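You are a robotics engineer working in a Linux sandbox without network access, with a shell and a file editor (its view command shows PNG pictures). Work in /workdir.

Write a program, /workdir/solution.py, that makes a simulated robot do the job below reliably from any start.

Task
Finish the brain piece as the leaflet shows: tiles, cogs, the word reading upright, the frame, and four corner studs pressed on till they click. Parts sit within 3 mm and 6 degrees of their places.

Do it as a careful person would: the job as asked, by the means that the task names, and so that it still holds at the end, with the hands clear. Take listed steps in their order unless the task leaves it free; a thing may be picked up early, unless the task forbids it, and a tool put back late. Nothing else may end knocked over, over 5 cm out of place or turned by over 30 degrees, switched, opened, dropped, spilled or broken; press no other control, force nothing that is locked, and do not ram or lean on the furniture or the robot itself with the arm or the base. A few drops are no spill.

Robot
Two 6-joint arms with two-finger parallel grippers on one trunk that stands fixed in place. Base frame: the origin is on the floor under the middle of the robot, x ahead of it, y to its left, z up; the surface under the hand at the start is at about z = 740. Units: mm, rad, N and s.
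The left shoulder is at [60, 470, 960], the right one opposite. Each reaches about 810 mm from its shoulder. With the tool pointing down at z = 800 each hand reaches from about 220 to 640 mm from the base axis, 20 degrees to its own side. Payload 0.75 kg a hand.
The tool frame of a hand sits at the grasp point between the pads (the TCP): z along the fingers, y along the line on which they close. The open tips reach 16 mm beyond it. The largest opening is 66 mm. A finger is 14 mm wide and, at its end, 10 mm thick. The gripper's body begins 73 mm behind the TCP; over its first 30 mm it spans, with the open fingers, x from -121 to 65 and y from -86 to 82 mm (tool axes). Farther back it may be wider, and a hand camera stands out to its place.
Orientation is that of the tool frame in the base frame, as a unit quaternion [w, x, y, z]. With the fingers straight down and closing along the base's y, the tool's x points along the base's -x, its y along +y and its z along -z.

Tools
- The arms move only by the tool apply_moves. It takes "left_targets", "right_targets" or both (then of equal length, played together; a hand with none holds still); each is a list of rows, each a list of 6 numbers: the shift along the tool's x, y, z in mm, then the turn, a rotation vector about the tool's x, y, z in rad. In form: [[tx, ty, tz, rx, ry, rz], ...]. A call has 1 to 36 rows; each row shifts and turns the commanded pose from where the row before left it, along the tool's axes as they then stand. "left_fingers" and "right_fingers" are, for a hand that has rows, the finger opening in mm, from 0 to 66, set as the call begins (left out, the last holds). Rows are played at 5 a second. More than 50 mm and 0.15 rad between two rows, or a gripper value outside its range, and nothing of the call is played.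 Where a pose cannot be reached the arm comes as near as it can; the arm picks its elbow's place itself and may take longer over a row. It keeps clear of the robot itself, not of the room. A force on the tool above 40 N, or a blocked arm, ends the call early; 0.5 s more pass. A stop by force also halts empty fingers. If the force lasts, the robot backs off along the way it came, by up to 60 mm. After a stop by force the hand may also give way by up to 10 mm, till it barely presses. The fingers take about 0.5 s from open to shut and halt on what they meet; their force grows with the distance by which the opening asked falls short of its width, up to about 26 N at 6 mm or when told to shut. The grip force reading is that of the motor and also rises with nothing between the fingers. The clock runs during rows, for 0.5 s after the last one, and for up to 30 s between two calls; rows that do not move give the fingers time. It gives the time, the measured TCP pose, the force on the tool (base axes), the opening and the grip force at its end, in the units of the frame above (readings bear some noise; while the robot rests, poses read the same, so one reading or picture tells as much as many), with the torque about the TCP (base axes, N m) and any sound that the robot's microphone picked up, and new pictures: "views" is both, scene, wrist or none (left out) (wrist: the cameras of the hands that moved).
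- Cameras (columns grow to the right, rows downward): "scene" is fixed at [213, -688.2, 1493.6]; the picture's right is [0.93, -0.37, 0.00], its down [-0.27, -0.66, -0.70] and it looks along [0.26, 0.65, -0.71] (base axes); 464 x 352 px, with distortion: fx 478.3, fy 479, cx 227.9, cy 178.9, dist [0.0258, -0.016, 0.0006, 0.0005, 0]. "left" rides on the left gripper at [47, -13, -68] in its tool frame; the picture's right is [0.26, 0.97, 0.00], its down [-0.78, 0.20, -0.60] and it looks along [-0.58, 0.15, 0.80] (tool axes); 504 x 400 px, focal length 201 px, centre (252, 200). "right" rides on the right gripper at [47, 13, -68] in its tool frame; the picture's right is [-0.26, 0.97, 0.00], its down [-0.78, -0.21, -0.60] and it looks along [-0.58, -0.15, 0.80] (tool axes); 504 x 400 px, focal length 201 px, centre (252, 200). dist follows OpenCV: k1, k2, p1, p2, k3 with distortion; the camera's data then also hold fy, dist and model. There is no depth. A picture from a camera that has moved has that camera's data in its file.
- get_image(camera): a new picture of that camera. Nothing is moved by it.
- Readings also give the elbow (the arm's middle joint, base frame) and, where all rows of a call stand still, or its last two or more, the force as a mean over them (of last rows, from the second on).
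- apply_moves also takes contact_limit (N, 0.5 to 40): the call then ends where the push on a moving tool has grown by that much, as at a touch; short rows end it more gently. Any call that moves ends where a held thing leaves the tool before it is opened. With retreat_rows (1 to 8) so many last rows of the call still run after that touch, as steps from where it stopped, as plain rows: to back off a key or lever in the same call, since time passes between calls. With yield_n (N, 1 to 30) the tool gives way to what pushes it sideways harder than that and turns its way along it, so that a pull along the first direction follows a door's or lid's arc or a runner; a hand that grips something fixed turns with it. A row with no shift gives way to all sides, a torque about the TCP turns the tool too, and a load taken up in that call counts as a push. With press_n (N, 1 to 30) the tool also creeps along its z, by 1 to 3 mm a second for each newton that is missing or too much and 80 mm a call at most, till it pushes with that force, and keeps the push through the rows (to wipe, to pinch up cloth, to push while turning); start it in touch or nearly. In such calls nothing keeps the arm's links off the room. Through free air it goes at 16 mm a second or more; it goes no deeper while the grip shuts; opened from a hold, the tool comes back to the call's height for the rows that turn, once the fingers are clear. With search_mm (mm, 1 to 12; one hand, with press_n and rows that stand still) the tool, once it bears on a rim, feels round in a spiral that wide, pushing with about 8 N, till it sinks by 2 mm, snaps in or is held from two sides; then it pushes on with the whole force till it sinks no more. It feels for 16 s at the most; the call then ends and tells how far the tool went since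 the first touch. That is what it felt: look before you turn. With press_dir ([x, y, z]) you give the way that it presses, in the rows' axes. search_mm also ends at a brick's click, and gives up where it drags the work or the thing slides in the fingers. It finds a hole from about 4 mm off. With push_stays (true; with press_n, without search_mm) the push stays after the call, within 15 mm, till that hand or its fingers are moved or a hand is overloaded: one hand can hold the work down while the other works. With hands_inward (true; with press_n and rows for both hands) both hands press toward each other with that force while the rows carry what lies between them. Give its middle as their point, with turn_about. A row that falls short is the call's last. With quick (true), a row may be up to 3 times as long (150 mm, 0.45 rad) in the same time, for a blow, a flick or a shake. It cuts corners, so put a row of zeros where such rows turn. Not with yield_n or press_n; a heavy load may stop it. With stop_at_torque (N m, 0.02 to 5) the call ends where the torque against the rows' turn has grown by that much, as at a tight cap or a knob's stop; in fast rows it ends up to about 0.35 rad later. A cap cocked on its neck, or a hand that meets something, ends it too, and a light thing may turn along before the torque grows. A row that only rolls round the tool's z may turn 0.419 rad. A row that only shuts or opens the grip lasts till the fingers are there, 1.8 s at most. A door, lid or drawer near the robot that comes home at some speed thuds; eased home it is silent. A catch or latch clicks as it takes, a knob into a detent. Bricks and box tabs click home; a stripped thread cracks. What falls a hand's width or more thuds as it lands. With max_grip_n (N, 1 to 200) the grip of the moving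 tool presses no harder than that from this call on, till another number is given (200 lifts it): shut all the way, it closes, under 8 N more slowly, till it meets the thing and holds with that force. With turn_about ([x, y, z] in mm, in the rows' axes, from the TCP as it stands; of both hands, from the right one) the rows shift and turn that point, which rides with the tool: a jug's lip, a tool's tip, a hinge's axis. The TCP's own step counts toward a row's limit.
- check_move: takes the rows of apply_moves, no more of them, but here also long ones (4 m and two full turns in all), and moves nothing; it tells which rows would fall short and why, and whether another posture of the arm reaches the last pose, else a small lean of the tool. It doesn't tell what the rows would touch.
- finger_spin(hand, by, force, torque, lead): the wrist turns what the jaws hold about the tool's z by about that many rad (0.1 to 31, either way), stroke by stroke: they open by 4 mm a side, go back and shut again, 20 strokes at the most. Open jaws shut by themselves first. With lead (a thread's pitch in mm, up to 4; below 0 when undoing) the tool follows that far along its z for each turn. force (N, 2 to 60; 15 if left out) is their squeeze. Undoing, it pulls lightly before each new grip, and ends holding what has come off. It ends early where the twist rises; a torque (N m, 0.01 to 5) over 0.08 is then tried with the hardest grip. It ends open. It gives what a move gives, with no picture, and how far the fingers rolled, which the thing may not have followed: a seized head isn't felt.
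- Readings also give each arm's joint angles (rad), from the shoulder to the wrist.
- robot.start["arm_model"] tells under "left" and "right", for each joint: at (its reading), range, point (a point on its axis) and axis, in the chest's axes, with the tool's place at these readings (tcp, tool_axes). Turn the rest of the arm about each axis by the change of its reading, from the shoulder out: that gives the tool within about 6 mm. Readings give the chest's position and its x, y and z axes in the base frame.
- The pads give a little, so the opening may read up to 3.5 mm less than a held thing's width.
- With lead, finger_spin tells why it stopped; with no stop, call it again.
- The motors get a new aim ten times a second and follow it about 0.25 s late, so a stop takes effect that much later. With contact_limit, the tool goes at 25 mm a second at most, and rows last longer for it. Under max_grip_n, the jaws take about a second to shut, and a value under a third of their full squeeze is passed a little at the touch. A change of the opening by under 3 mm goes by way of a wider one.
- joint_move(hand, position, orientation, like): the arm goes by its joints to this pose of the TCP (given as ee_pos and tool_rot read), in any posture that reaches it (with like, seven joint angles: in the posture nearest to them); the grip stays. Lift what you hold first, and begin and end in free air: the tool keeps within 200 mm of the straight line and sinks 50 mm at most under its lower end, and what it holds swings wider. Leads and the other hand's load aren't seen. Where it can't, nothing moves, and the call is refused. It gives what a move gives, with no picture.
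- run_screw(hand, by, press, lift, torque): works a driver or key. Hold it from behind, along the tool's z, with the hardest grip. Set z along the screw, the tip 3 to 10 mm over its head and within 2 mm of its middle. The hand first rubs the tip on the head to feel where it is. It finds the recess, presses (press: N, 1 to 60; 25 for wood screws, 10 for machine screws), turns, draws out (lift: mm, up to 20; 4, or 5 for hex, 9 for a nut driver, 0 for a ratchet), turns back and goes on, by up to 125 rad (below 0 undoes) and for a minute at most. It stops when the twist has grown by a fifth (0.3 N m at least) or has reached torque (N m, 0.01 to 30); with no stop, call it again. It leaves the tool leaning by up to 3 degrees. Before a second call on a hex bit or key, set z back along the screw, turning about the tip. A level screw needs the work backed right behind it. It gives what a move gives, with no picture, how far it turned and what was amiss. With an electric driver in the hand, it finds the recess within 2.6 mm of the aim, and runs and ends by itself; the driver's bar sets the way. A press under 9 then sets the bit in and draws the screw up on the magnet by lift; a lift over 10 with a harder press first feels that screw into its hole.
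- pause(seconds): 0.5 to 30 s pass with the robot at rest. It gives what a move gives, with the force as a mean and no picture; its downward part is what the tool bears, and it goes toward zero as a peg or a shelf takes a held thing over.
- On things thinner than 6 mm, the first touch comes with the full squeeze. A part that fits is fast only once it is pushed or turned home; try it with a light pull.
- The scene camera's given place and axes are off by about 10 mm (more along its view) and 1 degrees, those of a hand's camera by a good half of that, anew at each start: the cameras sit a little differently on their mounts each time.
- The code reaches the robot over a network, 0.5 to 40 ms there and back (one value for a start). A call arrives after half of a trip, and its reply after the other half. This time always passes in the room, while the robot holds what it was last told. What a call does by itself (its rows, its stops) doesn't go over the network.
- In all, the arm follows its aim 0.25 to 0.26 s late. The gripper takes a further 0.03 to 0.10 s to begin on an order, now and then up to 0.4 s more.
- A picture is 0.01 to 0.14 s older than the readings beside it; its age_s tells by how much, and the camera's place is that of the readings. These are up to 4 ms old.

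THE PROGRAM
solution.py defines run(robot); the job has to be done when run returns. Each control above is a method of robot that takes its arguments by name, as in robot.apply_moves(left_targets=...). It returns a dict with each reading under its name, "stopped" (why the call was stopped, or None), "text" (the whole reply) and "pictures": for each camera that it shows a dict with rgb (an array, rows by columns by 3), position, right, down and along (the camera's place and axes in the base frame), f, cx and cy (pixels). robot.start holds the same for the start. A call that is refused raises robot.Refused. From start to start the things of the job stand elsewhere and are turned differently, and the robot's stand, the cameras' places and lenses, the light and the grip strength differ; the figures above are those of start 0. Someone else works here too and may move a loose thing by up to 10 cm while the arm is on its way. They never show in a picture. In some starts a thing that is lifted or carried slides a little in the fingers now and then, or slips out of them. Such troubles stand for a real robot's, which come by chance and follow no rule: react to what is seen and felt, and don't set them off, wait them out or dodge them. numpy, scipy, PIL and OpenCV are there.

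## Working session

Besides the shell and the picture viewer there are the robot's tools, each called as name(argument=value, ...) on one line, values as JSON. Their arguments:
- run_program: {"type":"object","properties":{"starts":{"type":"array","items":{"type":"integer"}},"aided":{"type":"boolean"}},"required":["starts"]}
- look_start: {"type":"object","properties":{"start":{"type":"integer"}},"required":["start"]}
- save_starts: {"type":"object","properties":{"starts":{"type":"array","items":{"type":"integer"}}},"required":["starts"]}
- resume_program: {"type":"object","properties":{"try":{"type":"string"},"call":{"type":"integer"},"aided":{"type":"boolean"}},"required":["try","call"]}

Start 0 reads:
time: 0.0
left_ee_pos: [338.1, 104.4, 1014.4]
left_tool_rot: [-0.004, 0.0, 1.0, 0.005]
left_force: [-0.7, 0.1, -1.1]
left_moment: [-0.04, -0.01, 0.01]
left_width: 66.2
left_grasp_force: 0.1
left_joint angles: [0.92, 0.363, 0.0, 1.225, 0.0, 1.567, 0.918]
left_elbow: [157.6, 342.2, 1217.7]
right_ee_pos: [395.2, -242.8, 1048.9]
right_tool_rot: [-0.004, -0.001, 1.0, -0.004]
right_force: [-0.5, 0.2, 0.4]
right_moment: [-0.04, 0.0, 0.01]
right_width: 66.1
right_grasp_force: 0.0
right_joint angles: [0.595, 0.162, 0.0, 1.4, 0.0, 1.59, 0.593]
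right_elbow: [149.8, -409.8, 1243.8]
chest position: [0.0, 0.1, 959.9]
chest axes: [[1.0, 0.0, 0.0], [0.0, 1.0, 0.0], [0.0, 0.0, 1.0]]
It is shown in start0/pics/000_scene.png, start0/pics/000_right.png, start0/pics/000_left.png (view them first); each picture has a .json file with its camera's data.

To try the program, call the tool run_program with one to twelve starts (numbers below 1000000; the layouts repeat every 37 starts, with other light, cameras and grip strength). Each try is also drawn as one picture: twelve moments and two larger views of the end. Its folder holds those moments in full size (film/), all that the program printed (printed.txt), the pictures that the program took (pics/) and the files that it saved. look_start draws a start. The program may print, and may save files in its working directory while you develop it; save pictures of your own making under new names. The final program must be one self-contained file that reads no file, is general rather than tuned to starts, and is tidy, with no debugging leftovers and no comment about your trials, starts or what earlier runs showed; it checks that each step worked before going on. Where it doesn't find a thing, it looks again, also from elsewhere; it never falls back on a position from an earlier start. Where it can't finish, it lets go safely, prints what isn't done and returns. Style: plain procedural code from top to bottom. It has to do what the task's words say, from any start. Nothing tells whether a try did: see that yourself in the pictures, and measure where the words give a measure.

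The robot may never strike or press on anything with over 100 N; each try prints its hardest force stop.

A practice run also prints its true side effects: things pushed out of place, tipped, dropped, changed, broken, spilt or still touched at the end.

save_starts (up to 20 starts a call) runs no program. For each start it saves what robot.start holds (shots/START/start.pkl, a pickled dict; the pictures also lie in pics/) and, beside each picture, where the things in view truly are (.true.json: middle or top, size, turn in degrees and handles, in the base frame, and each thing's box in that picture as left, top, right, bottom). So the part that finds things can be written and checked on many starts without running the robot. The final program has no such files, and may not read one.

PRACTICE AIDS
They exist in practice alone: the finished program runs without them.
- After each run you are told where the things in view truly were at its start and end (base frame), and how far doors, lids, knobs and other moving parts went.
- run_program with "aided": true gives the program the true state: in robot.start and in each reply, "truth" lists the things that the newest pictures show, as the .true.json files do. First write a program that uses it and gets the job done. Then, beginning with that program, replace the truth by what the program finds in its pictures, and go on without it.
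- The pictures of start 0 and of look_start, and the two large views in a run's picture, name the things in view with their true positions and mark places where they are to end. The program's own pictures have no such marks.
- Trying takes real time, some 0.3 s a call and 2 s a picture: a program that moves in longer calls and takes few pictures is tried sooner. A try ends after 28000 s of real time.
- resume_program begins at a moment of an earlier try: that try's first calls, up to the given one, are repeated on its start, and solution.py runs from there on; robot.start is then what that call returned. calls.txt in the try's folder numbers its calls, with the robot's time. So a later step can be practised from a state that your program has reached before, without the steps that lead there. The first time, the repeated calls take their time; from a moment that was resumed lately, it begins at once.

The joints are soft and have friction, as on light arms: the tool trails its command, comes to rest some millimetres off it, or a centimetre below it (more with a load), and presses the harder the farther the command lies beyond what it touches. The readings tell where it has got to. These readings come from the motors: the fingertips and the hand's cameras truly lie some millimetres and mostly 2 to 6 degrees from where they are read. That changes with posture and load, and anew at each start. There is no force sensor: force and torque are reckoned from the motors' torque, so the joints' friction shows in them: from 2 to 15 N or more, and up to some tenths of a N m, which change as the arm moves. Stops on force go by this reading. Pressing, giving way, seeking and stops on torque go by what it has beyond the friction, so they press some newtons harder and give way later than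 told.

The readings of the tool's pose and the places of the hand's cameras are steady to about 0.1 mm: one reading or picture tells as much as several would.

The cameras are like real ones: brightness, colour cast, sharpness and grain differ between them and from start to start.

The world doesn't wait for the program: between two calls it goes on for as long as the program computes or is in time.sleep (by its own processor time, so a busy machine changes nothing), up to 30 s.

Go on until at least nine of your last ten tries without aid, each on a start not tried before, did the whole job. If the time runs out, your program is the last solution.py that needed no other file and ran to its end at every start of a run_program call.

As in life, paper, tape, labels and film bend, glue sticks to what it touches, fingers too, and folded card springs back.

```bash
cd /workdir && ls -laR . | head -50 && for f in start0/pics/*.json; do echo $f; cat $f; echo; done; nproc; free -g; python3 -c "import cv2, numpy, scipy; print(cv2.__version__, numpy.__version__, scipy.__version__)"
```

```text
.:
total 16
drwxr-xr-x  4 agent agent 4096 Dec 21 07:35 .
drwxr-xr-x 22 root  root  4096 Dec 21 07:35 ..
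drwxr-xr-x  2 agent agent 4096 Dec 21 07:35 pics
drwxr-xr-x  3 agent agent 4096 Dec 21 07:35 start0

./pics:
total 8
drwxr-xr-x 2 agent agent 4096 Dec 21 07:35 .
drwxr-xr-x 4 agent agent 4096 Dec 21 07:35 ..

./start0:
total 12
drwxr-xr-x 3 agent agent 4096 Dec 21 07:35 .
drwxr-xr-x 4 agent agent 4096 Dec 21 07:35 ..
drwxr-xr-x 2 agent agent 4096 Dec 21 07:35 pics

./start0/pics:
total 856
drwxr-xr-x 2 agent agent   4096 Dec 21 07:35 .
drwxr-xr-x 3 agent agent   4096 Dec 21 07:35 ..
-rw-r--r-- 1 agent agent    194 Jan  1  1970 000_left.json
-rw-r--r-- 1 agent agent 308594 Jan  1  1970 000_left.png
-rw-r--r-- 1 agent agent    196 Jan  1  1970 000_right.json
-rw-r--r-- 1 agent agent 277415 Jan  1  1970 000_right.png
-rw-r--r-- 1 agent agent    273 Jan  1  1970 000_scene.json
-rw-r--r-- 1 agent agent 264183 Jan  1  1970 000_scene.png
start0/pics/000_left.json
{"position": [290.6, 90.9, 1082.7], "right": [-0.2543, 0.9671, 0.011], "down": [0.7807, 0.1986, 0.5925], "along": [0.5708, 0.1593, -0.8055], "f": 201.3, "cx": 252.0, "cy": 200.0, "age_s": 0.025}
start0/pics/000_right.json
{"position": [349.0, -229.6, 1117.7], "right": [0.2556, 0.9668, -0.0108], "down": [0.7813, -0.2, 0.5914], "along": [0.5695, -0.1596, -0.8064], "f": 201.3, "cx": 252.0, "cy": 200.0, "age_s": 0.029}
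start0/pics/000_scene.json
{"position": [213.0, -688.2, 1493.6], "right": [0.9279, -0.3728, 0.0], "down": [-0.2657, -0.6612, -0.7016], "along": [0.2616, 0.651, -0.7126], "f": 478.3, "cx": 227.9, "cy": 178.9, "fy": 479.0, "dist": [0.0258, -0.016, 0.0006, 0.0005, 0], "model": "radial", "age_s": 0.043}
2
               total        used        free      shared  buff/cache   available
Mem:               3           0           3           0           0           3
Swap:              0           0           0
4.12.0 2.3.5 1.16.1
```

View /workdir/start0/pics/000_scene.png

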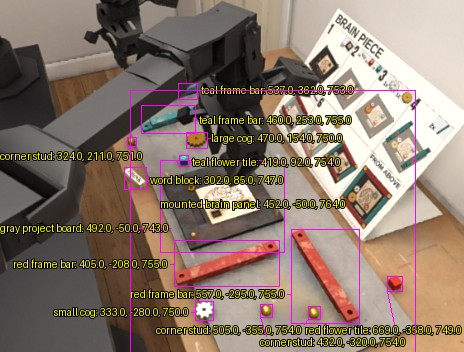

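View /workdir/start0/pics/000_right.png

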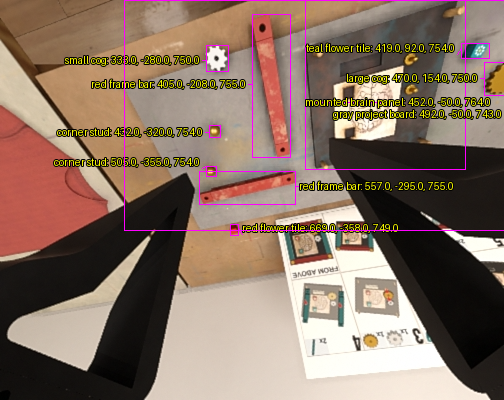

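View /workdir/start0/pics/000_left.png

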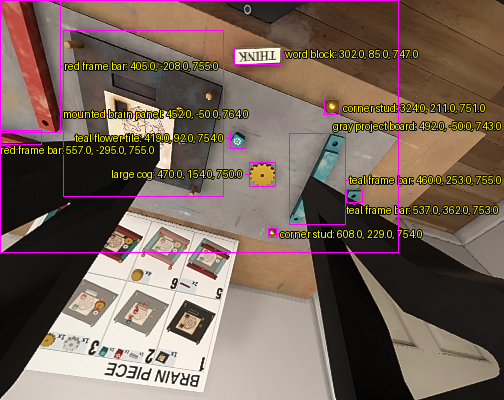

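save_starts(starts=[0,1,2,3,4,5,6,7,8,9,10,11,12,13,14,15,16,17,18,19])

```text
shots/0: start.pkl, pics/000_scene.true.json, pics/000_right.true.json, pics/000_left.true.json
shots/1: start.pkl, pics/000_scene.true.json, pics/000_right.true.json, pics/000_left.true.json
shots/2: start.pkl, pics/000_scene.true.json, pics/000_right.true.json, pics/000_left.true.json
shots/3: start.pkl, pics/000_scene.true.json, pics/000_right.true.json, pics/000_left.true.json
shots/4: start.pkl, pics/000_scene.true.json, pics/000_right.true.json, pics/000_left.true.json
shots/5: start.pkl, pics/000_scene.true.json, pics/000_right.true.json, pics/000_left.true.json
shots/6: start.pkl, pics/000_scene.true.json, pics/000_right.true.json, pics/000_left.true.json
shots/7: start.pkl, pics/000_scene.true.json, pics/000_right.true.json, pics/000_left.true.json
shots/8: start.pkl, pics/000_scene.true.json, pics/000_right.true.json, pics/000_left.true.json
shots/9: start.pkl, pics/000_scene.true.json, pics/000_right.true.json, pics/000_left.true.json
shots/10: start.pkl, pics/000_scene.true.json, pics/000_right.true.json, pics/000_left.true.json
shots/11: start.pkl, pics/000_scene.true.json, pics/000_right.true.json, pics/000_left.true.json
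shots/12: start.pkl, pics/000_scene.true.json, pics/000_right.true.json, pics/000_left.true.json
shots/13: start.pkl, pics/000_scene.true.json, pics/000_right.true.json, pics/000_left.true.json
shots/14: start.pkl, pics/000_scene.true.json, pics/000_right.true.json, pics/000_left.true.json
shots/15: start.pkl, pics/000_scene.true.json, pics/000_right.true.json, pics/000_left.true.json
shots/16: start.pkl, pics/000_scene.true.json, pics/000_right.true.json, pics/000_left.true.json
shots/17: start.pkl, pics/000_scene.true.json, pics/000_right.true.json, pics/000_left.true.json
shots/18: start.pkl, pics/000_scene.true.json, pics/000_right.true.json, pics/000_left.true.json
shots/19: start.pkl, pics/000_scene.true.json, pics/000_right.true.json, pics/000_left.true.json
```

save_starts(starts=[20,21,22,23,24,25,26,27,28,29,30,31,32,33,34,35,36])

```text
shots/20: start.pkl, pics/000_scene.true.json, pics/000_right.true.json, pics/000_left.true.json
shots/21: start.pkl, pics/000_scene.true.json, pics/000_right.true.json, pics/000_left.true.json
shots/22: start.pkl, pics/000_scene.true.json, pics/000_right.true.json, pics/000_left.true.json
shots/23: start.pkl, pics/000_scene.true.json, pics/000_right.true.json, pics/000_left.true.json
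shots/24: start.pkl, pics/000_scene.true.json, pics/000_right.true.json, pics/000_left.true.json
shots/25: start.pkl, pics/000_scene.true.json, pics/000_right.true.json, pics/000_left.true.json
shots/26: start.pkl, pics/000_scene.true.json, pics/000_right.true.json, pics/000_left.true.json
shots/27: start.pkl, pics/000_scene.true.json, pics/000_right.true.json, pics/000_left.true.json
shots/28: start.pkl, pics/000_scene.true.json, pics/000_right.true.json, pics/000_left.true.json
shots/29: start.pkl, pics/000_scene.true.json, pics/000_right.true.json, pics/000_left.true.json
shots/30: start.pkl, pics/000_scene.true.json, pics/000_right.true.json, pics/000_left.true.json
shots/31: start.pkl, pics/000_scene.true.json, pics/000_right.true.json, pics/000_left.true.json
shots/32: start.pkl, pics/000_scene.true.json, pics/000_right.true.json, pics/000_left.true.json
shots/33: start.pkl, pics/000_scene.true.json, pics/000_right.true.json, pics/000_left.true.json
shots/34: start.pkl, pics/000_scene.true.json, pics/000_right.true.json, pics/000_left.true.json
shots/35: start.pkl, pics/000_scene.true.json, pics/000_right.true.json, pics/000_left.true.json
shots/36: start.pkl, pics/000_scene.true.json, pics/000_right.true.json, pics/000_left.true.json
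```

```bash
cd /workdir && ls -la shots/0 shots/0/pics && cat shots/0/pics/000_scene.true.json; echo; python3 -c "
import pickle
s=pickle.load(open('shots/0/start.pkl','rb'))
for k,v in s.items():
    if k=='pictures':
        for c,p in v.items():
            print(c,{a:(b.shape if a=='rgb' else b) for a,b in p.items()})
    else: print(k,':',v)
"
```

```text
shots/0:
total 1680
drwxr-xr-x  3 agent agent    4096 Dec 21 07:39 .
drwxr-xr-x 39 agent agent    4096 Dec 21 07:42 ..
drwxr-xr-x  2 agent agent    4096 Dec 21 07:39 pics
-rw-r--r--  1 agent agent 1704305 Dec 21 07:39 start.pkl

shots/0/pics:
total 844
drwxr-xr-x 2 agent agent   4096 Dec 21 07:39 .
drwxr-xr-x 3 agent agent   4096 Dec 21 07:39 ..
-rw-r--r-- 1 agent agent    194 Jan  1  1970 000_left.json
-rw-r--r-- 1 agent agent 302834 Jan  1  1970 000_left.png
-rw-r--r-- 1 agent agent   2483 Jan  1  1970 000_left.true.json
-rw-r--r-- 1 agent agent    196 Jan  1  1970 000_right.json
-rw-r--r-- 1 agent agent 274861 Jan  1  1970 000_right.png
-rw-r--r-- 1 agent agent   2460 Jan  1  1970 000_right.true.json
-rw-r--r-- 1 agent agent    273 Jan  1  1970 000_scene.json
-rw-r--r-- 1 agent agent 249610 Jan  1  1970 000_scene.png
-rw-r--r-- 1 agent agent   2584 Jan  1  1970 000_scene.true.json
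{"time_s": 0.0, "things": [{"name": "mounted brain panel", "centre": [452.0, -50.0, 764.0], "size": [200.0, 200.0, 36.0], "yaw": -90.0, "tilt": 0, "foot_top_z": [746.0, 782.0], "box": [160, 160, 284, 252]}, {"name": "teal flower tile", "centre": [419.0, 92.0, 754.0], "size": [17.0, 17.0, 17.0], "yaw": -106.0, "tilt": 0, "foot_top_z": [746.0, 763.0], "box": [179, 155, 188, 166]}, {"name": "red flower tile", "centre": [669.0, -358.0, 749.0], "size": [17.0, 17.0, 17.0], "yaw": 90.0, "tilt": 90, "foot_top_z": [740.0, 757.0], "box": [387, 276, 402, 291]}, {"name": "large cog", "centre": [470.0, 154.0, 750.0], "size": [47.0, 47.0, 9.0], "yaw": -178.0, "tilt": 0, "foot_top_z": [746.0, 755.0], "box": [186, 132, 207, 148]}, {"name": "small cog", "centre": [333.0, -280.0, 750.0], "size": [31.0, 31.0, 9.0], "yaw": -97.0, "tilt": 0, "foot_top_z": [746.0, 755.0], "box": [195, 301, 213, 320]}, {"name": "word block", "centre": [302.0, 85.0, 747.0], "size": [60.0, 16.0, 15.0], "yaw": -69.0, "tilt": 0, "foot_top_z": [740.0, 755.0], "box": [124, 167, 146, 189]}, {"name": "teal frame bar", "centre": [460.0, 253.0, 755.0], "size": [200.0, 24.0, 18.0], "yaw": -175.0, "tilt": 0, "foot_top_z": [746.0, 764.0], "box": [141, 105, 195, 133]}, {"name": "red frame bar", "centre": [557.0, -295.0, 755.0], "size": [200.0, 24.0, 18.0], "yaw": -90.0, "tilt": 0, "foot_top_z": [746.0, 764.0], "box": [291, 229, 359, 323]}, {"name": "teal frame bar", "centre": [537.0, 362.0, 753.0], "size": [200.0, 24.0, 18.0], "yaw": -164.0, "tilt": 6, "foot_top_z": [740.0, 766.0], "box": [178, 83, 197, 99]}, {"name": "red frame bar", "centre": [405.0, -208.0, 755.0], "size": [200.0, 24.0, 18.0], "yaw": 0.0, "tilt": 0, "foot_top_z": [746.0, 764.0], "box": [174, 240, 279, 286]}, {"name": "corner stud", "centre": [324.0, 211.0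, 751.0], "size": [19.0, 19.0, 16.0], "yaw": 76.0, "tilt": 24, "foot_top_z": [739.0, 763.0], "box": [127, 137, 136, 146]}, {"name": "corner stud", "centre": [608.0, 229.0, 754.0], "size": [19.0, 19.0, 16.0], "yaw": -93.0, "tilt": 0, "foot_top_z": [746.0, 761.0]}, {"name": "corner stud", "centre": [505.0, -355.0, 754.0], "size": [19.0, 19.0, 16.0], "yaw": 163.0, "tilt": 0, "foot_top_z": [746.0, 761.0], "box": [308, 306, 320, 319]}, {"name": "corner stud", "centre": [432.0, -320.0, 754.0], "size": [19.0, 19.0, 16.0], "yaw": 38.0, "tilt": 0, "foot_top_z": [746.0, 761.0], "box": [260, 304, 272, 317]}, {"name": "gray project board", "centre": [492.0, -50.0, 743.0], "size": [780.0, 320.0, 6.0], "yaw": -90.0, "tilt": 0, "foot_top_z": [740.0, 746.0], "box": [130, 90, 415, 362]}]}
stopped : None
text : time: 0.0
left_ee_pos: [338.1, 104.4, 1014.4]
left_tool_rot: [-0.004, 0.0, 1.0, 0.005]
left_force: [-0.7, 0.1, -1.1]
left_moment: [-0.04, -0.01, 0.01]
left_width: 66.2
left_grasp_force: 0.1
left_joint angles: [0.92, 0.363, 0.0, 1.225, 0.0, 1.567, 0.918]
left_elbow: [157.6, 342.2, 1217.7]
right_ee_pos: [395.2, -242.8, 1048.9]
right_tool_rot: [-0.004, -0.001, 1.0, -0.004]
right_force: [-0.5, 0.2, 0.4]
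right_moment: [-0.04, 0.0, 0.01]
right_width: 66.1
right_grasp_force: 0.0
right_joint angles: [0.595, 0.162, 0.0, 1.4, 0.0, 1.59, 0.593]
right_elbow: [149.8, -409.8, 1243.8]
chest position: [0.0, 0.1, 959.9]
chest axes: [[1.0, 0.0, 0.0], [0.0, 1.0, 0.0], [0.0, 0.0, 1.0]]
time : 0.0
left_ee_pos : [338.1, 104.4, 1014.4]
left_tool_rot : [-0.004, 0.0, 1.0, 0.005]
left_force : [-0.7, 0.1, -1.1]
left_moment : [-0.04, -0.01, 0.01]
left_width : 66.2
left_grasp_force : 0.1
left_joint angles : [0.92, 0.363, 0.0, 1.225, 0.0, 1.567, 0.918]
left_elbow : [157.6, 342.2, 1217.7]
right_ee_pos : [395.2, -242.8, 1048.9]
right_tool_rot : [-0.004, -0.001, 1.0, -0.004]
right_force : [-0.5, 0.2, 0.4]
right_moment : [-0.04, 0.0, 0.01]
right_width : 66.1
right_grasp_force : 0.0
right_joint angles : [0.595, 0.162, 0.0, 1.4, 0.0, 1.59, 0.593]
right_elbow : [149.8, -409.8, 1243.8]
chest position : [0.0, 0.1, 959.9]
chest axes : [[1.0, 0.0, 0.0], [0.0, 1.0, 0.0], [0.0, 0.0, 1.0]]
scene {'position': array([ 213. , -688.2, 1493.6]), 'right': array([ 0.9279, -0.3728,  0.    ]), 'down': array([-0.2657, -0.6612, -0.7016]), 'along': array([ 0.2616,  0.651 , -0.7126]), 'f': 478.3, 'cx': 227.9, 'cy': 178.9, 'fy': 479.0, 'dist': array([ 0.0258, -0.016 ,  0.0006,  0.0005,  0.    ]), 'model': 'radial', 'age_s': 0.043, 'rgb': (352, 464, 3)}
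right {'position': array([ 349. , -229.6, 1117.7]), 'right': array([ 0.2556,  0.9668, -0.0108]), 'down': array([ 0.7813, -0.2   ,  0.5914]), 'along': array([ 0.5695, -0.1596, -0.8064]), 'f': 201.3, 'cx': 252.0, 'cy': 200.0, 'age_s': 0.029, 'rgb': (400, 504, 3)}
left {'position': array([ 290.6,   90.9, 1082.7]), 'right': array([-0.2543,  0.9671,  0.011 ]), 'down': array([0.7807, 0.1986, 0.5925]), 'along': array([ 0.5708,  0.1593, -0.8055]), 'f': 201.3, 'cx': 252.0, 'cy': 200.0, 'age_s': 0.025, 'rgb': (400, 504, 3)}
arm_model : {'left': {'at': [0.91996, 0.3625, 0.0, 1.2254, 0.0007, 1.56783, 0.91857], 'range': [[-3.05433, 3.05433], [-1.81514, 1.22173], [0.0, 0.0], [0.03491, 3.10669], [-3.05433, 3.05433], [-1.8326, 2.19911], [-3.05433, 3.05433]], 'point': [[60.0, 470.0, -48.0], [60.0, 470.0, 0.0], [60.0, 470.0, 0.0], [158.2, 341.1, 259.4], [279.3, 182.0, 256.0], [339.9, 102.4, 254.2], [338.9, 103.6, 149.5]], 'axis': [[0.0, 0.0, -1.0], [0.7956, 0.6058, 0.0], [0.0, 0.0, 0.0], [0.7956, 0.6058, 0.0], [-0.6057, 0.7955, 0.0171], [0.7956, 0.6058, -0.0007], [0.0092, -0.0109, 0.9999]], 'slides': [False, False, False, False, False, False, False], 'tcp': [338.1, 104.6, 54.5], 'tool_axes': [[-1.0, 0.0007, 0.0084], [0.0008, 0.9999, 0.0109], [-0.0084, 0.0109, -0.9999]]}, 'right': {'at': [0.59603, 0.16301, 0.0, 1.40028, -0.00035, 1.59052, 0.59394], 'range': [[-3.05433, 3.05433], [-1.81514, 1.22173], [0.0, 0.0], [0.03491, 3.10669], [-3.05433, 3.05433], [-1.8326, 2.19911], [-3.05433, 3.05433]], 'point': [[60.0, -470.0, -48.1], [60.0, -470.0, 0.0], [60.0, -470.0, 0.0], [148.9, -409.7, 286.4], [314.4, -297.4, 287.9], [397.2, -241.3, 288.6], [396.2, -242.1, 183.9]], 'axis': [[0.0, 0.0, 1.0], [-0.5613, 0.8276, 0.0], [0.0, 0.0, 0.0], [-0.5613, 0.8276, 0.0], [0.8276, 0.5613, 0.0076], [-0.5613, 0.8276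, -0.0003], [-0.0099, -0.007, -0.9999]], 'slides': [False, False, False, False, False, False, False], 'tcp': [395.3, -242.7, 88.9], 'tool_axes': [[-1.0, -0.0012, 0.0091], [-0.0013, 1.0, -0.007], [-0.0091, -0.007, -0.9999]]}}
```

```bash
cd /workdir && mkdir -p dev && cat > dev/truth_tab.py <<'E'
import json,pickle,sys
import numpy as np
for s in range(37):
    T={}
    L=[]
    for c in ['scene','left','right']:
        t=json.load(open(f'shots/{s}/pics/000_{c}.true.json'))['things']
        for th in t:
            key=(th['name'],tuple(th['centre']))
            if key not in T: T[key]=th
    st=pickle.load(open(f'shots/{s}/start.pkl','rb'))
    print('START',s,st['left_ee_pos'],st['right_ee_pos'],st['chest position'],st['scene']['position'])
    for k,th in sorted(T.items()):
        print('   %-22s'%th['name'],th['centre'],th['size'],th['yaw'],th['tilt'],th['foot_top_z'])
E
python3 dev/truth_tab.py > dev/truth_tab.txt; head -130 dev/truth_tab.txt
```

```text
Traceback (most recent call last):
  File "/workdir/dev/truth_tab.py", line 12, in <module>
    print('START',s,st['left_ee_pos'],st['right_ee_pos'],st['chest position'],st['scene']['position'])
                                                                              ~~^^^^^^^^^
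KeyError: 'scene'
```

```bash
cd /workdir && python3 -c "
import cv2
for c in ['scene','left','right']:
    im=cv2.imread(f'shots/0/pics/000_{c}.png')
    cv2.imwrite(f'dev/v_{c}.png',cv2.resize(im,None,fx=3,fy=3,interpolation=cv2.INTER_CUBIC))
"
```

```text
(no output)
```

View /workdir/dev/v_scene.png

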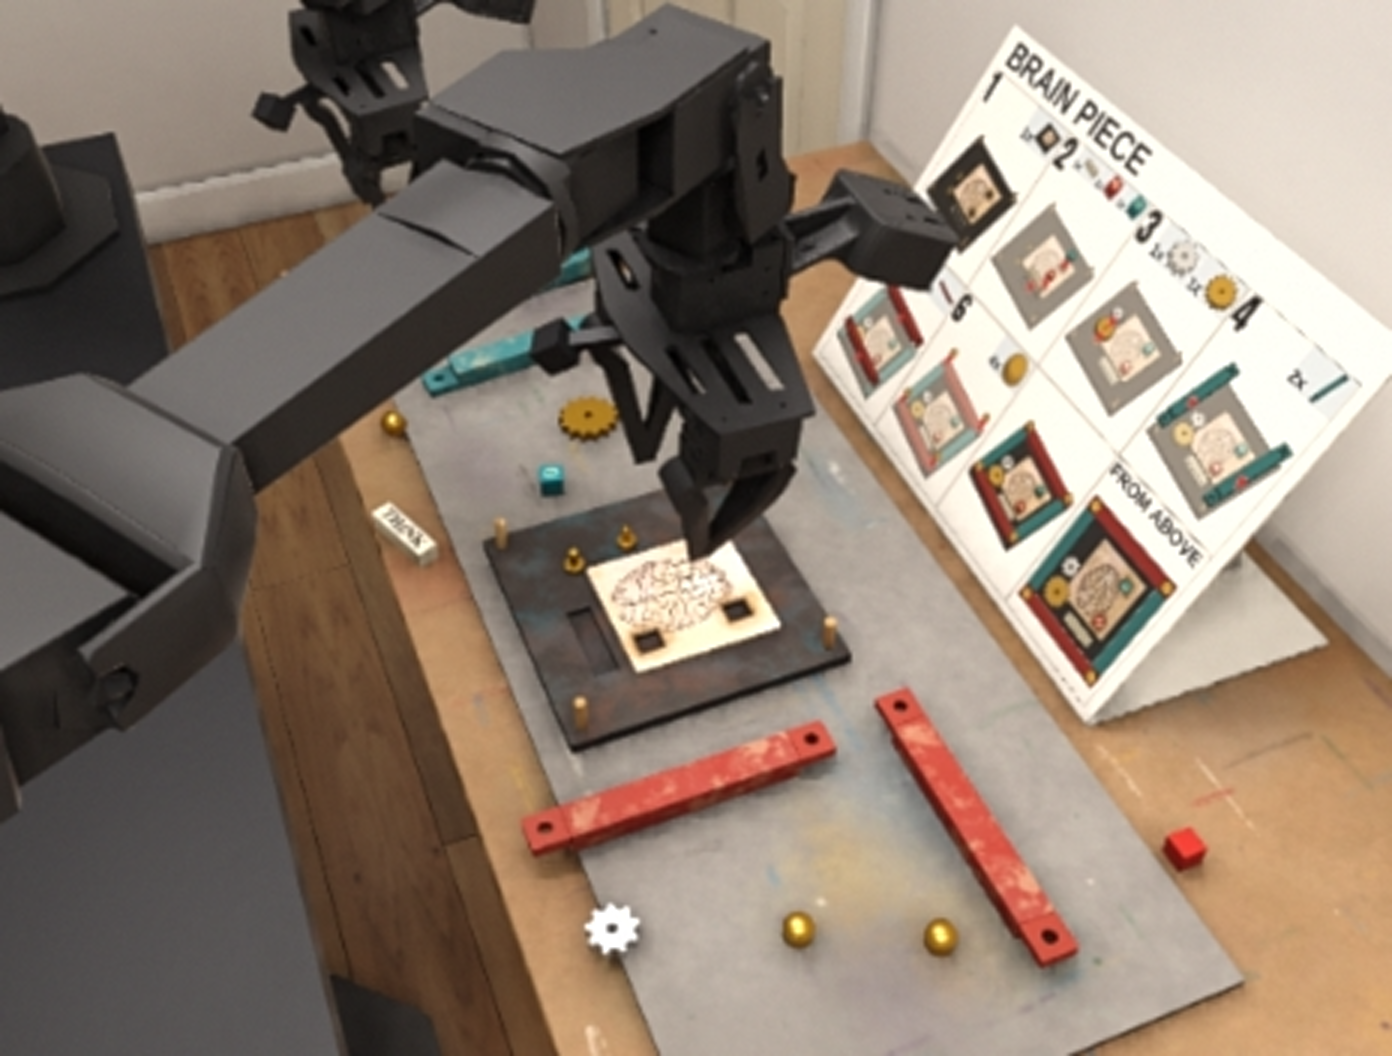

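View /workdir/dev/v_left.png

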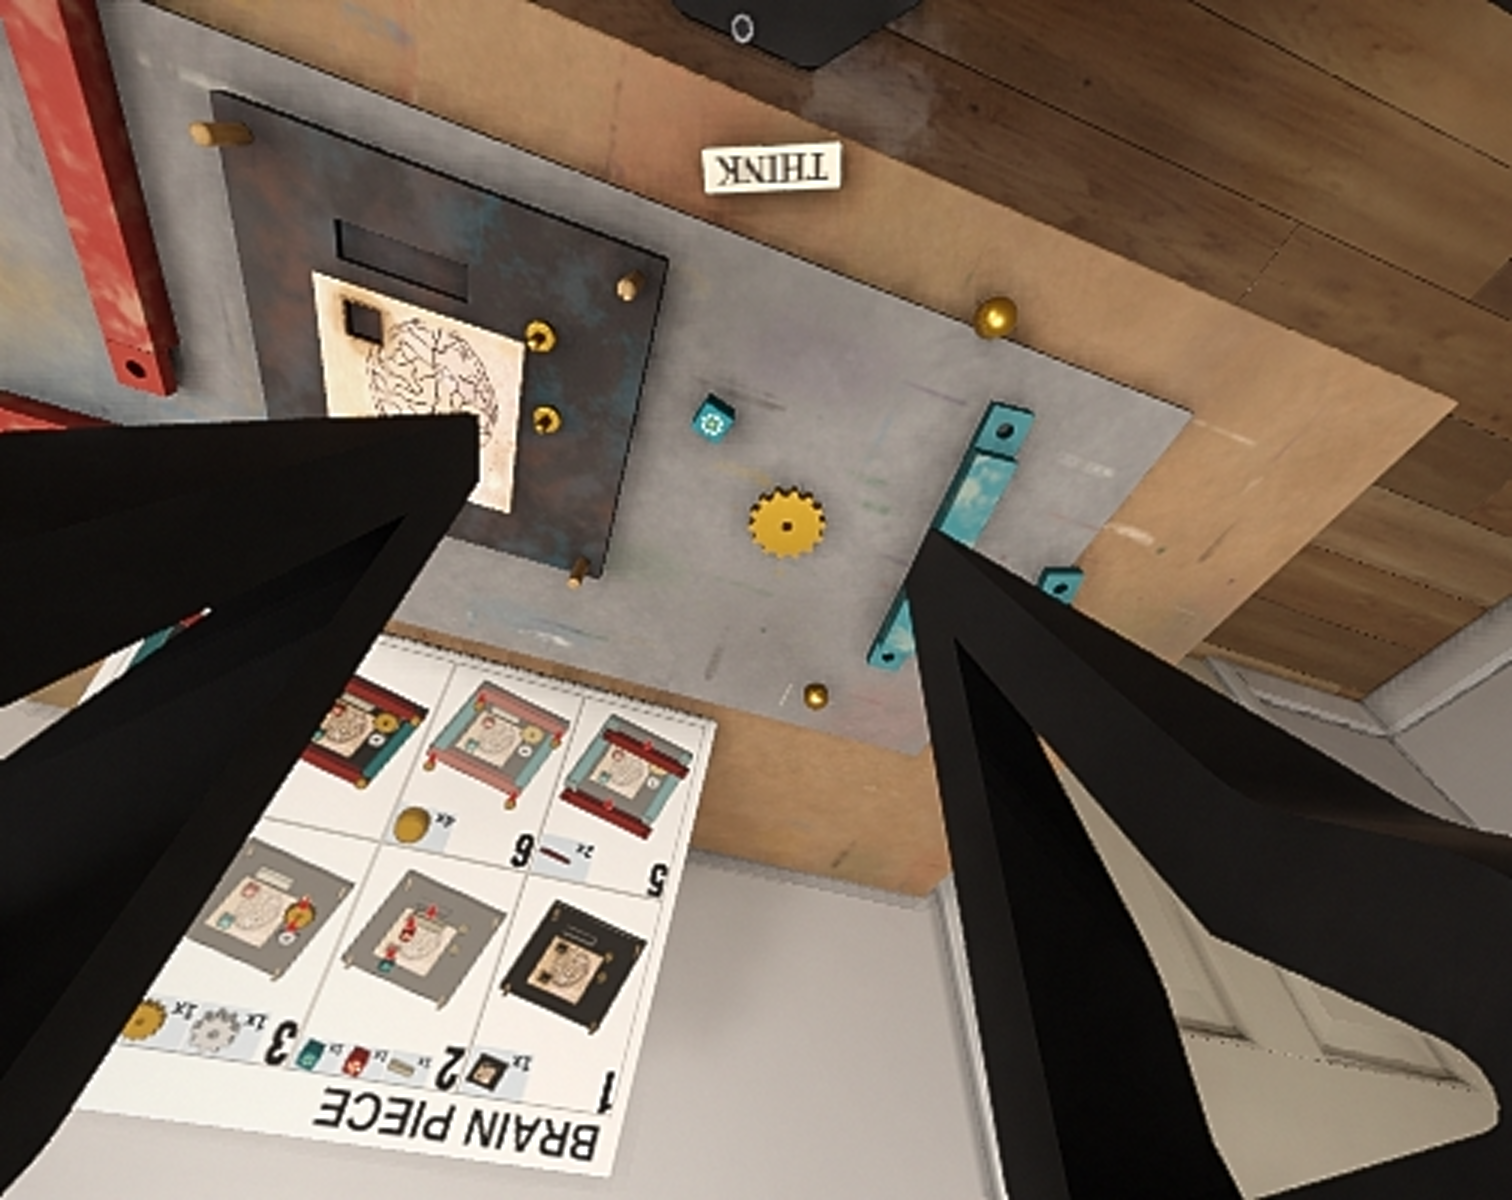

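```bash
cd /workdir && sed -i "s/st\['scene'\]/st['pictures']['scene']/" dev/truth_tab.py && python3 dev/truth_tab.py > dev/truth_tab.txt; head -165 dev/truth_tab.txt
```

```text
START 0 [338.1, 104.4, 1014.4] [395.2, -242.8, 1048.9] [0.0, 0.1, 959.9] [ 213.  -688.2 1493.6]
   corner stud            [324.0, 211.0, 751.0] [19.0, 19.0, 16.0] 76.0 24 [739.0, 763.0]
   corner stud            [432.0, -320.0, 754.0] [19.0, 19.0, 16.0] 38.0 0 [746.0, 761.0]
   corner stud            [505.0, -355.0, 754.0] [19.0, 19.0, 16.0] 163.0 0 [746.0, 761.0]
   corner stud            [608.0, 229.0, 754.0] [19.0, 19.0, 16.0] -93.0 0 [746.0, 761.0]
   gray project board     [492.0, -50.0, 743.0] [780.0, 320.0, 6.0] -90.0 0 [740.0, 746.0]
   large cog              [470.0, 154.0, 750.0] [47.0, 47.0, 9.0] -178.0 0 [746.0, 755.0]
   mounted brain panel    [452.0, -50.0, 764.0] [200.0, 200.0, 36.0] -90.0 0 [746.0, 782.0]
   red flower tile        [669.0, -358.0, 749.0] [17.0, 17.0, 17.0] 90.0 90 [740.0, 757.0]
   red frame bar          [405.0, -208.0, 755.0] [200.0, 24.0, 18.0] 0.0 0 [746.0, 764.0]
   red frame bar          [557.0, -295.0, 755.0] [200.0, 24.0, 18.0] -90.0 0 [746.0, 764.0]
   small cog              [333.0, -280.0, 750.0] [31.0, 31.0, 9.0] -97.0 0 [746.0, 755.0]
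   teal flower tile       [419.0, 92.0, 754.0] [17.0, 17.0, 17.0] -106.0 0 [746.0, 763.0]
   teal frame bar         [460.0, 253.0, 755.0] [200.0, 24.0, 18.0] -175.0 0 [746.0, 764.0]
   teal frame bar         [537.0, 362.0, 753.0] [200.0, 24.0, 18.0] -164.0 6 [740.0, 766.0]
   word block             [302.0, 85.0, 747.0] [60.0, 16.0, 15.0] -69.0 0 [740.0, 755.0]
START 1 [338.2, 105.3, 993.7] [369.9, -195.0, 1017.9] [0.0, 0.2, 959.9] [ 137.  -785.7 1390.9]
   corner stud            [302.0, 52.0, 748.0] [19.0, 19.0, 16.0] 173.0 0 [740.0, 755.0]
   corner stud            [323.0, 230.0, 751.0] [19.0, 19.0, 16.0] -121.0 23 [739.0, 763.0]
   corner stud            [506.0, -246.0, 754.0] [19.0, 19.0, 16.0] -105.0 0 [746.0, 761.0]
   corner stud            [614.0, -162.0, 754.0] [19.0, 19.0, 16.0] 142.0 0 [746.0, 761.0]
   gray project board     [492.0, -50.0, 743.0] [780.0, 320.0, 6.0] -90.0 0 [740.0, 746.0]
   large cog              [306.0, 147.0, 744.0] [47.0, 47.0, 9.0] -84.0 0 [740.0, 749.0]
   mounted brain panel    [452.0, -50.0, 764.0] [200.0, 200.0, 36.0] -90.0 0 [746.0, 782.0]
   red flower tile        [320.0, -94.0, 751.0] [17.0, 17.0, 17.0] 156.0 25 [740.0, 762.0]
   red frame bar          [404.0, -372.0, 755.0] [200.0, 24.0, 18.0] 163.0 0 [746.0, 764.0]
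   red frame bar          [611.0, -311.0, 755.0] [200.0, 24.0, 18.0] 85.0 0 [746.0, 764.0]
   small cog              [691.0, -332.0, 744.0] [31.0, 31.0, 9.0] 103.0 0 [740.0, 749.0]
   teal flower tile       [312.0, -54.0, 748.0] [17.0, 17.0, 17.0] 111.0 0 [740.0, 757.0]
   teal frame bar         [414.0, 385.0, 749.0] [200.0, 24.0, 18.0] 180.0 0 [740.0, 758.0]
   teal frame bar         [513.0, 186.0, 755.0] [200.0, 24.0, 18.0] -135.0 0 [746.0, 764.0]
   word block             [443.0, -206.0, 753.0] [60.0, 16.0, 15.0] -127.0 0 [746.0, 761.0]
START 2 [328.6, 132.5, 1051.4] [386.3, -159.0, 980.5] [-0.0, 0.1, 959.9] [ -26.  -381.9 1704.8]
   corner stud            [438.0, 284.0, 754.0] [19.0, 19.0, 16.0] 49.0 0 [746.0, 761.0]
   corner stud            [450.0, -177.0, 754.0] [19.0, 19.0, 16.0] -20.0 0 [746.0, 761.0]
   corner stud            [504.0, -119.0, 754.0] [19.0, 19.0, 16.0] 127.0 0 [746.0, 761.0]
   corner stud            [621.0, 340.0, 754.0] [19.0, 19.0, 16.0] -7.0 0 [746.0, 761.0]
   gray project board     [492.0, 50.0, 743.0] [780.0, 320.0, 6.0] -90.0 0 [740.0, 746.0]
   large cog              [536.0, 275.0, 750.0] [47.0, 47.0, 9.0] 44.0 0 [746.0, 755.0]
   mounted brain panel    [452.0, 50.0, 764.0] [200.0, 200.0, 36.0] -90.0 0 [746.0, 782.0]
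   red flower tile        [299.0, -137.0, 748.0] [17.0, 17.0, 17.0] -42.0 0 [740.0, 757.0]
   red frame bar          [544.0, -182.0, 755.0] [200.0, 24.0, 18.0] -90.0 0 [746.0, 764.0]
   red frame bar          [662.0, -271.0, 754.0] [200.0, 24.0, 18.0] -116.0 6 [739.0, 769.0]
   small cog              [362.0, -200.0, 750.0] [31.0, 31.0, 9.0] -76.0 0 [746.0, 755.0]
   teal flower tile       [450.0, 225.0, 754.0] [17.0, 17.0, 17.0] -161.0 0 [746.0, 763.0]
   teal frame bar         [304.0, 201.0, 749.0] [200.0, 24.0, 18.0] -88.0 0 [740.0, 758.0]
   teal frame bar         [489.0, 398.0, 755.0] [200.0, 24.0, 18.0] 0.0 0 [746.0, 764.0]
   word block             [613.0, 14.0, 753.0] [60.0, 16.0, 15.0] 31.0 0 [746.0, 761.0]
START 3 [318.8, 155.3, 1055.4] [339.6, -99.9, 1021.8] [-0.1, 0.1, 959.9] [  71.4 1137.6 1602.5]
   corner stud            [298.0, 69.0, 748.0] [19.0, 19.0, 16.0] 45.0 0 [740.0, 755.0]
   corner stud            [541.0, 483.0, 749.0] [19.0, 19.0, 16.0] -165.0 90 [736.0, 762.0]
   corner stud            [622.0, -57.0, 754.0] [19.0, 19.0, 16.0] 127.0 0 [746.0, 761.0]
   corner stud            [626.0, 224.0, 754.0] [19.0, 19.0, 16.0] 75.0 0 [746.0, 761.0]
   gray project board     [492.0, 50.0, 743.0] [780.0, 320.0, 6.0] -90.0 0 [740.0, 746.0]
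   large cog              [363.0, 227.0, 750.0] [47.0, 47.0, 9.0] 142.0 0 [746.0, 755.0]
   mounted brain panel    [462.0, -8.0, 764.0] [200.0, 200.0, 36.0] 164.0 0 [746.0, 782.0]
   red flower tile        [549.0, -205.0, 754.0] [17.0, 17.0, 17.0] 6.0 0 [746.0, 763.0]
   red frame bar          [419.0, -254.0, 755.0] [200.0, 24.0, 18.0] -10.0 0 [746.0, 764.0]
   red frame bar          [615.0, -195.0, 755.0] [200.0, 24.0, 18.0] -90.0 0 [746.0, 764.0]
   small cog              [392.0, -171.0, 750.0] [31.0, 31.0, 9.0] 123.0 0 [746.0, 755.0]
   teal flower tile       [474.0, 437.0, 754.0] [17.0, 17.0, 17.0] 146.0 0 [746.0, 763.0]
   teal frame bar         [477.0, 376.0, 755.0] [200.0, 24.0, 18.0] -169.0 0 [746.0, 764.0]
   teal frame bar         [535.0, 305.0, 755.0] [200.0, 24.0, 18.0] -174.0 0 [746.0, 764.0]
   word block             [721.0, -243.0, 747.0] [60.0, 16.0, 15.0] 132.0 0 [740.0, 755.0]
START 4 [323.0, 145.5, 1024.1] [271.1, -103.3, 1076.3] [0.1, -0.0, 960.0] [  28.  -773.2 1199.4]
   corner stud            [319.0, -224.0, 751.0] [19.0, 19.0, 16.0] 16.0 26 [739.0, 763.0]
   corner stud            [457.0, -318.0, 754.0] [19.0, 19.0, 16.0] -13.0 0 [746.0, 761.0]
   corner stud            [483.0, 488.0, 748.0] [19.0, 19.0, 16.0] -19.0 0 [740.0, 755.0]
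   corner stud            [517.0, 376.0, 754.0] [19.0, 19.0, 16.0] -46.0 0 [746.0, 761.0]
   gray project board     [486.0, 19.0, 743.0] [780.0, 320.0, 6.0] -90.0 0 [740.0, 746.0]
   large cog              [386.0, 210.0, 750.0] [47.0, 47.0, 9.0] -157.0 0 [746.0, 755.0]
   mounted brain panel    [446.0, 19.0, 764.0] [200.0, 200.0, 36.0] -90.0 0 [746.0, 782.0]
   red flower tile        [503.0, -145.0, 754.0] [17.0, 17.0, 17.0] -83.0 0 [746.0, 763.0]
   red frame bar          [544.0, -282.0, 755.0] [200.0, 24.0, 18.0] 75.0 0 [746.0, 764.0]
   red frame bar          [684.0, -275.0, 753.0] [200.0, 24.0, 18.0] -142.0 3 [739.0, 767.0]
   small cog              [315.0, -145.0, 748.0] [31.0, 31.0, 9.0] -13.0 14 [739.0, 757.0]
   teal flower tile       [415.0, 496.0, 748.0] [17.0, 17.0, 17.0] -173.0 0 [740.0, 757.0]
   teal frame bar         [382.0, 363.0, 755.0] [200.0, 24.0, 18.0] 174.0 0 [746.0, 764.0]
   teal frame bar         [466.0, 314.0, 755.0] [200.0, 24.0, 18.0] 0.0 0 [746.0, 764.0]
   word block             [381.0, -133.0, 753.0] [60.0, 16.0, 15.0] 175.0 0 [746.0, 761.0]
START 5 [280.9, 73.5, 1080.7] [269.8, -106.3, 1061.2] [0.1, 0.1, 960.1] [ 115.   711.8 1372.3]
   corner stud            [325.0, -260.0, 751.0] [19.0, 19.0, 16.0] 60.0 27 [738.0, 764.0]
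   corner stud            [431.0, -183.0, 754.0] [19.0, 19.0, 16.0] -61.0 0 [746.0, 761.0]
   corner stud            [435.0, 156.0, 754.0] [19.0, 19.0, 16.0] -46.0 0 [746.0, 761.0]
   corner stud            [456.0, -250.0, 754.0] [19.0, 19.0, 16.0] 84.0 0 [746.0, 761.0]
   gray project board     [492.0, -50.0, 743.0] [780.0, 320.0, 6.0] -90.0 0 [740.0, 746.0]
   large cog              [343.0, 279.0, 750.0] [47.0, 47.0, 9.0] -143.0 0 [746.0, 755.0]
   mounted brain panel    [452.0, -50.0, 764.0] [200.0, 200.0, 36.0] -90.0 0 [746.0, 782.0]
   red flower tile        [497.0, -258.0, 754.0] [17.0, 17.0, 17.0] 142.0 0 [746.0, 763.0]
   red frame bar          [557.0, -295.0, 755.0] [200.0, 24.0, 18.0] -90.0 0 [746.0, 764.0]
   red frame bar          [615.0, -295.0, 755.0] [200.0, 24.0, 18.0] -90.0 0 [746.0, 764.0]
   small cog              [299.0, -51.0, 744.0] [31.0, 31.0, 9.0] 1.0 0 [740.0, 749.0]
   teal flower tile       [575.0, 71.0, 754.0] [17.0, 17.0, 17.0] -78.0 0 [746.0, 763.0]
   teal frame bar         [506.0, 245.0, 755.0] [200.0, 24.0, 18.0] -4.0 0 [746.0, 764.0]
   teal frame bar         [540.0, 322.0, 755.0] [200.0, 24.0, 18.0] -177.0 0 [746.0, 764.0]
   word block             [516.0, 123.0, 753.0] [60.0, 16.0, 15.0] -7.0 0 [746.0, 761.0]
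START 6 [336.4, 110.0, 1035.0] [312.8, -733.2, 1065.4] [0.0, -0.2, 960.0] [  56.9  725.8 1232.9]
   corner stud            [299.0, -20.0, 748.0] [19.0, 19.0, 16.0] 174.0 0 [740.0, 755.0]
   corner stud            [321.0, 37.0, 748.0] [19.0, 19.0, 16.0] -51.0 0 [740.0, 755.0]
   corner stud            [407.0, 143.0, 754.0] [19.0, 19.0, 16.0] -99.0 0 [746.0, 761.0]
   corner stud            [532.0, -183.0, 754.0] [19.0, 19.0, 16.0] -20.0 0 [746.0, 761.0]
   gray project board     [492.0, -50.0, 743.0] [780.0, 320.0, 6.0] -90.0 0 [740.0, 746.0]
   large cog              [532.0, 155.0, 750.0] [47.0, 47.0, 9.0] -179.0 0 [746.0, 755.0]
   mounted brain panel    [452.0, -50.0, 764.0] [200.0, 200.0, 36.0] -90.0 0 [746.0, 782.0]
   red flower tile        [310.0, 96.0, 748.0] [17.0, 17.0, 17.0] -78.0 0 [740.0, 757.0]
   red frame bar          [554.0, -321.0, 755.0] [200.0, 24.0, 18.0] 97.0 0 [746.0, 764.0]
   red frame bar          [615.0, -295.0, 755.0] [200.0, 24.0, 18.0] -90.0 0 [746.0, 764.0]Traceback (most recent call last):
  File "/workdir/dev/truth_tab.py", line 14, in <module>
    print('   %-22s'%th['name'],th['centre'],th['size'],th['yaw'],th['tilt'],th['foot_top_z'])
                                             ~~^^^^^^^^
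KeyError: 'size'
```

```bash
cd /workdir && python3 -c "
import cv2, numpy as np
for k in range(3):
    ims=[cv2.imread(f'shots/{s}/pics/000_scene.png') for s in range(1+12*k,13+12*k)]
    ims=[cv2.resize(i,(464,352)) for i in ims]
    M=np.vstack([np.hstack(ims[r*4:r*4+4]) for r in range(3)])
    cv2.imwrite(f'dev/m_scene{k}.png',M)
"; grep -E "panel|START|board" dev/truth_tab.txt | cut -c1-150
```

```text
START 0 [338.1, 104.4, 1014.4] [395.2, -242.8, 1048.9] [0.0, 0.1, 959.9] [ 213.  -688.2 1493.6]
   gray project board     [492.0, -50.0, 743.0] [780.0, 320.0, 6.0] -90.0 0 [740.0, 746.0]
   mounted brain panel    [452.0, -50.0, 764.0] [200.0, 200.0, 36.0] -90.0 0 [746.0, 782.0]
START 1 [338.2, 105.3, 993.7] [369.9, -195.0, 1017.9] [0.0, 0.2, 959.9] [ 137.  -785.7 1390.9]
   gray project board     [492.0, -50.0, 743.0] [780.0, 320.0, 6.0] -90.0 0 [740.0, 746.0]
   mounted brain panel    [452.0, -50.0, 764.0] [200.0, 200.0, 36.0] -90.0 0 [746.0, 782.0]
START 2 [328.6, 132.5, 1051.4] [386.3, -159.0, 980.5] [-0.0, 0.1, 959.9] [ -26.  -381.9 1704.8]
   gray project board     [492.0, 50.0, 743.0] [780.0, 320.0, 6.0] -90.0 0 [740.0, 746.0]
   mounted brain panel    [452.0, 50.0, 764.0] [200.0, 200.0, 36.0] -90.0 0 [746.0, 782.0]
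START 3 [318.8, 155.3, 1055.4] [339.6, -99.9, 1021.8] [-0.1, 0.1, 959.9] [  71.4 1137.6 1602.5]
   gray project board     [492.0, 50.0, 743.0] [780.0, 320.0, 6.0] -90.0 0 [740.0, 746.0]
   mounted brain panel    [462.0, -8.0, 764.0] [200.0, 200.0, 36.0] 164.0 0 [746.0, 782.0]
START 4 [323.0, 145.5, 1024.1] [271.1, -103.3, 1076.3] [0.1, -0.0, 960.0] [  28.  -773.2 1199.4]
   gray project board     [486.0, 19.0, 743.0] [780.0, 320.0, 6.0] -90.0 0 [740.0, 746.0]
   mounted brain panel    [446.0, 19.0, 764.0] [200.0, 200.0, 36.0] -90.0 0 [746.0, 782.0]
START 5 [280.9, 73.5, 1080.7] [269.8, -106.3, 1061.2] [0.1, 0.1, 960.1] [ 115.   711.8 1372.3]
   gray project board     [492.0, -50.0, 743.0] [780.0, 320.0, 6.0] -90.0 0 [740.0, 746.0]
   mounted brain panel    [452.0, -50.0, 764.0] [200.0, 200.0, 36.0] -90.0 0 [746.0, 782.0]
START 6 [336.4, 110.0, 1035.0] [312.8, -733.2, 1065.4] [0.0, -0.2, 960.0] [  56.9  725.8 1232.9]
   gray project board     [492.0, -50.0, 743.0] [780.0, 320.0, 6.0] -90.0 0 [740.0, 746.0]
   mounted brain panel    [452.0, -50.0, 764.0] [200.0, 200.0, 36.0] -90.0 0 [746.0, 782.0]
```

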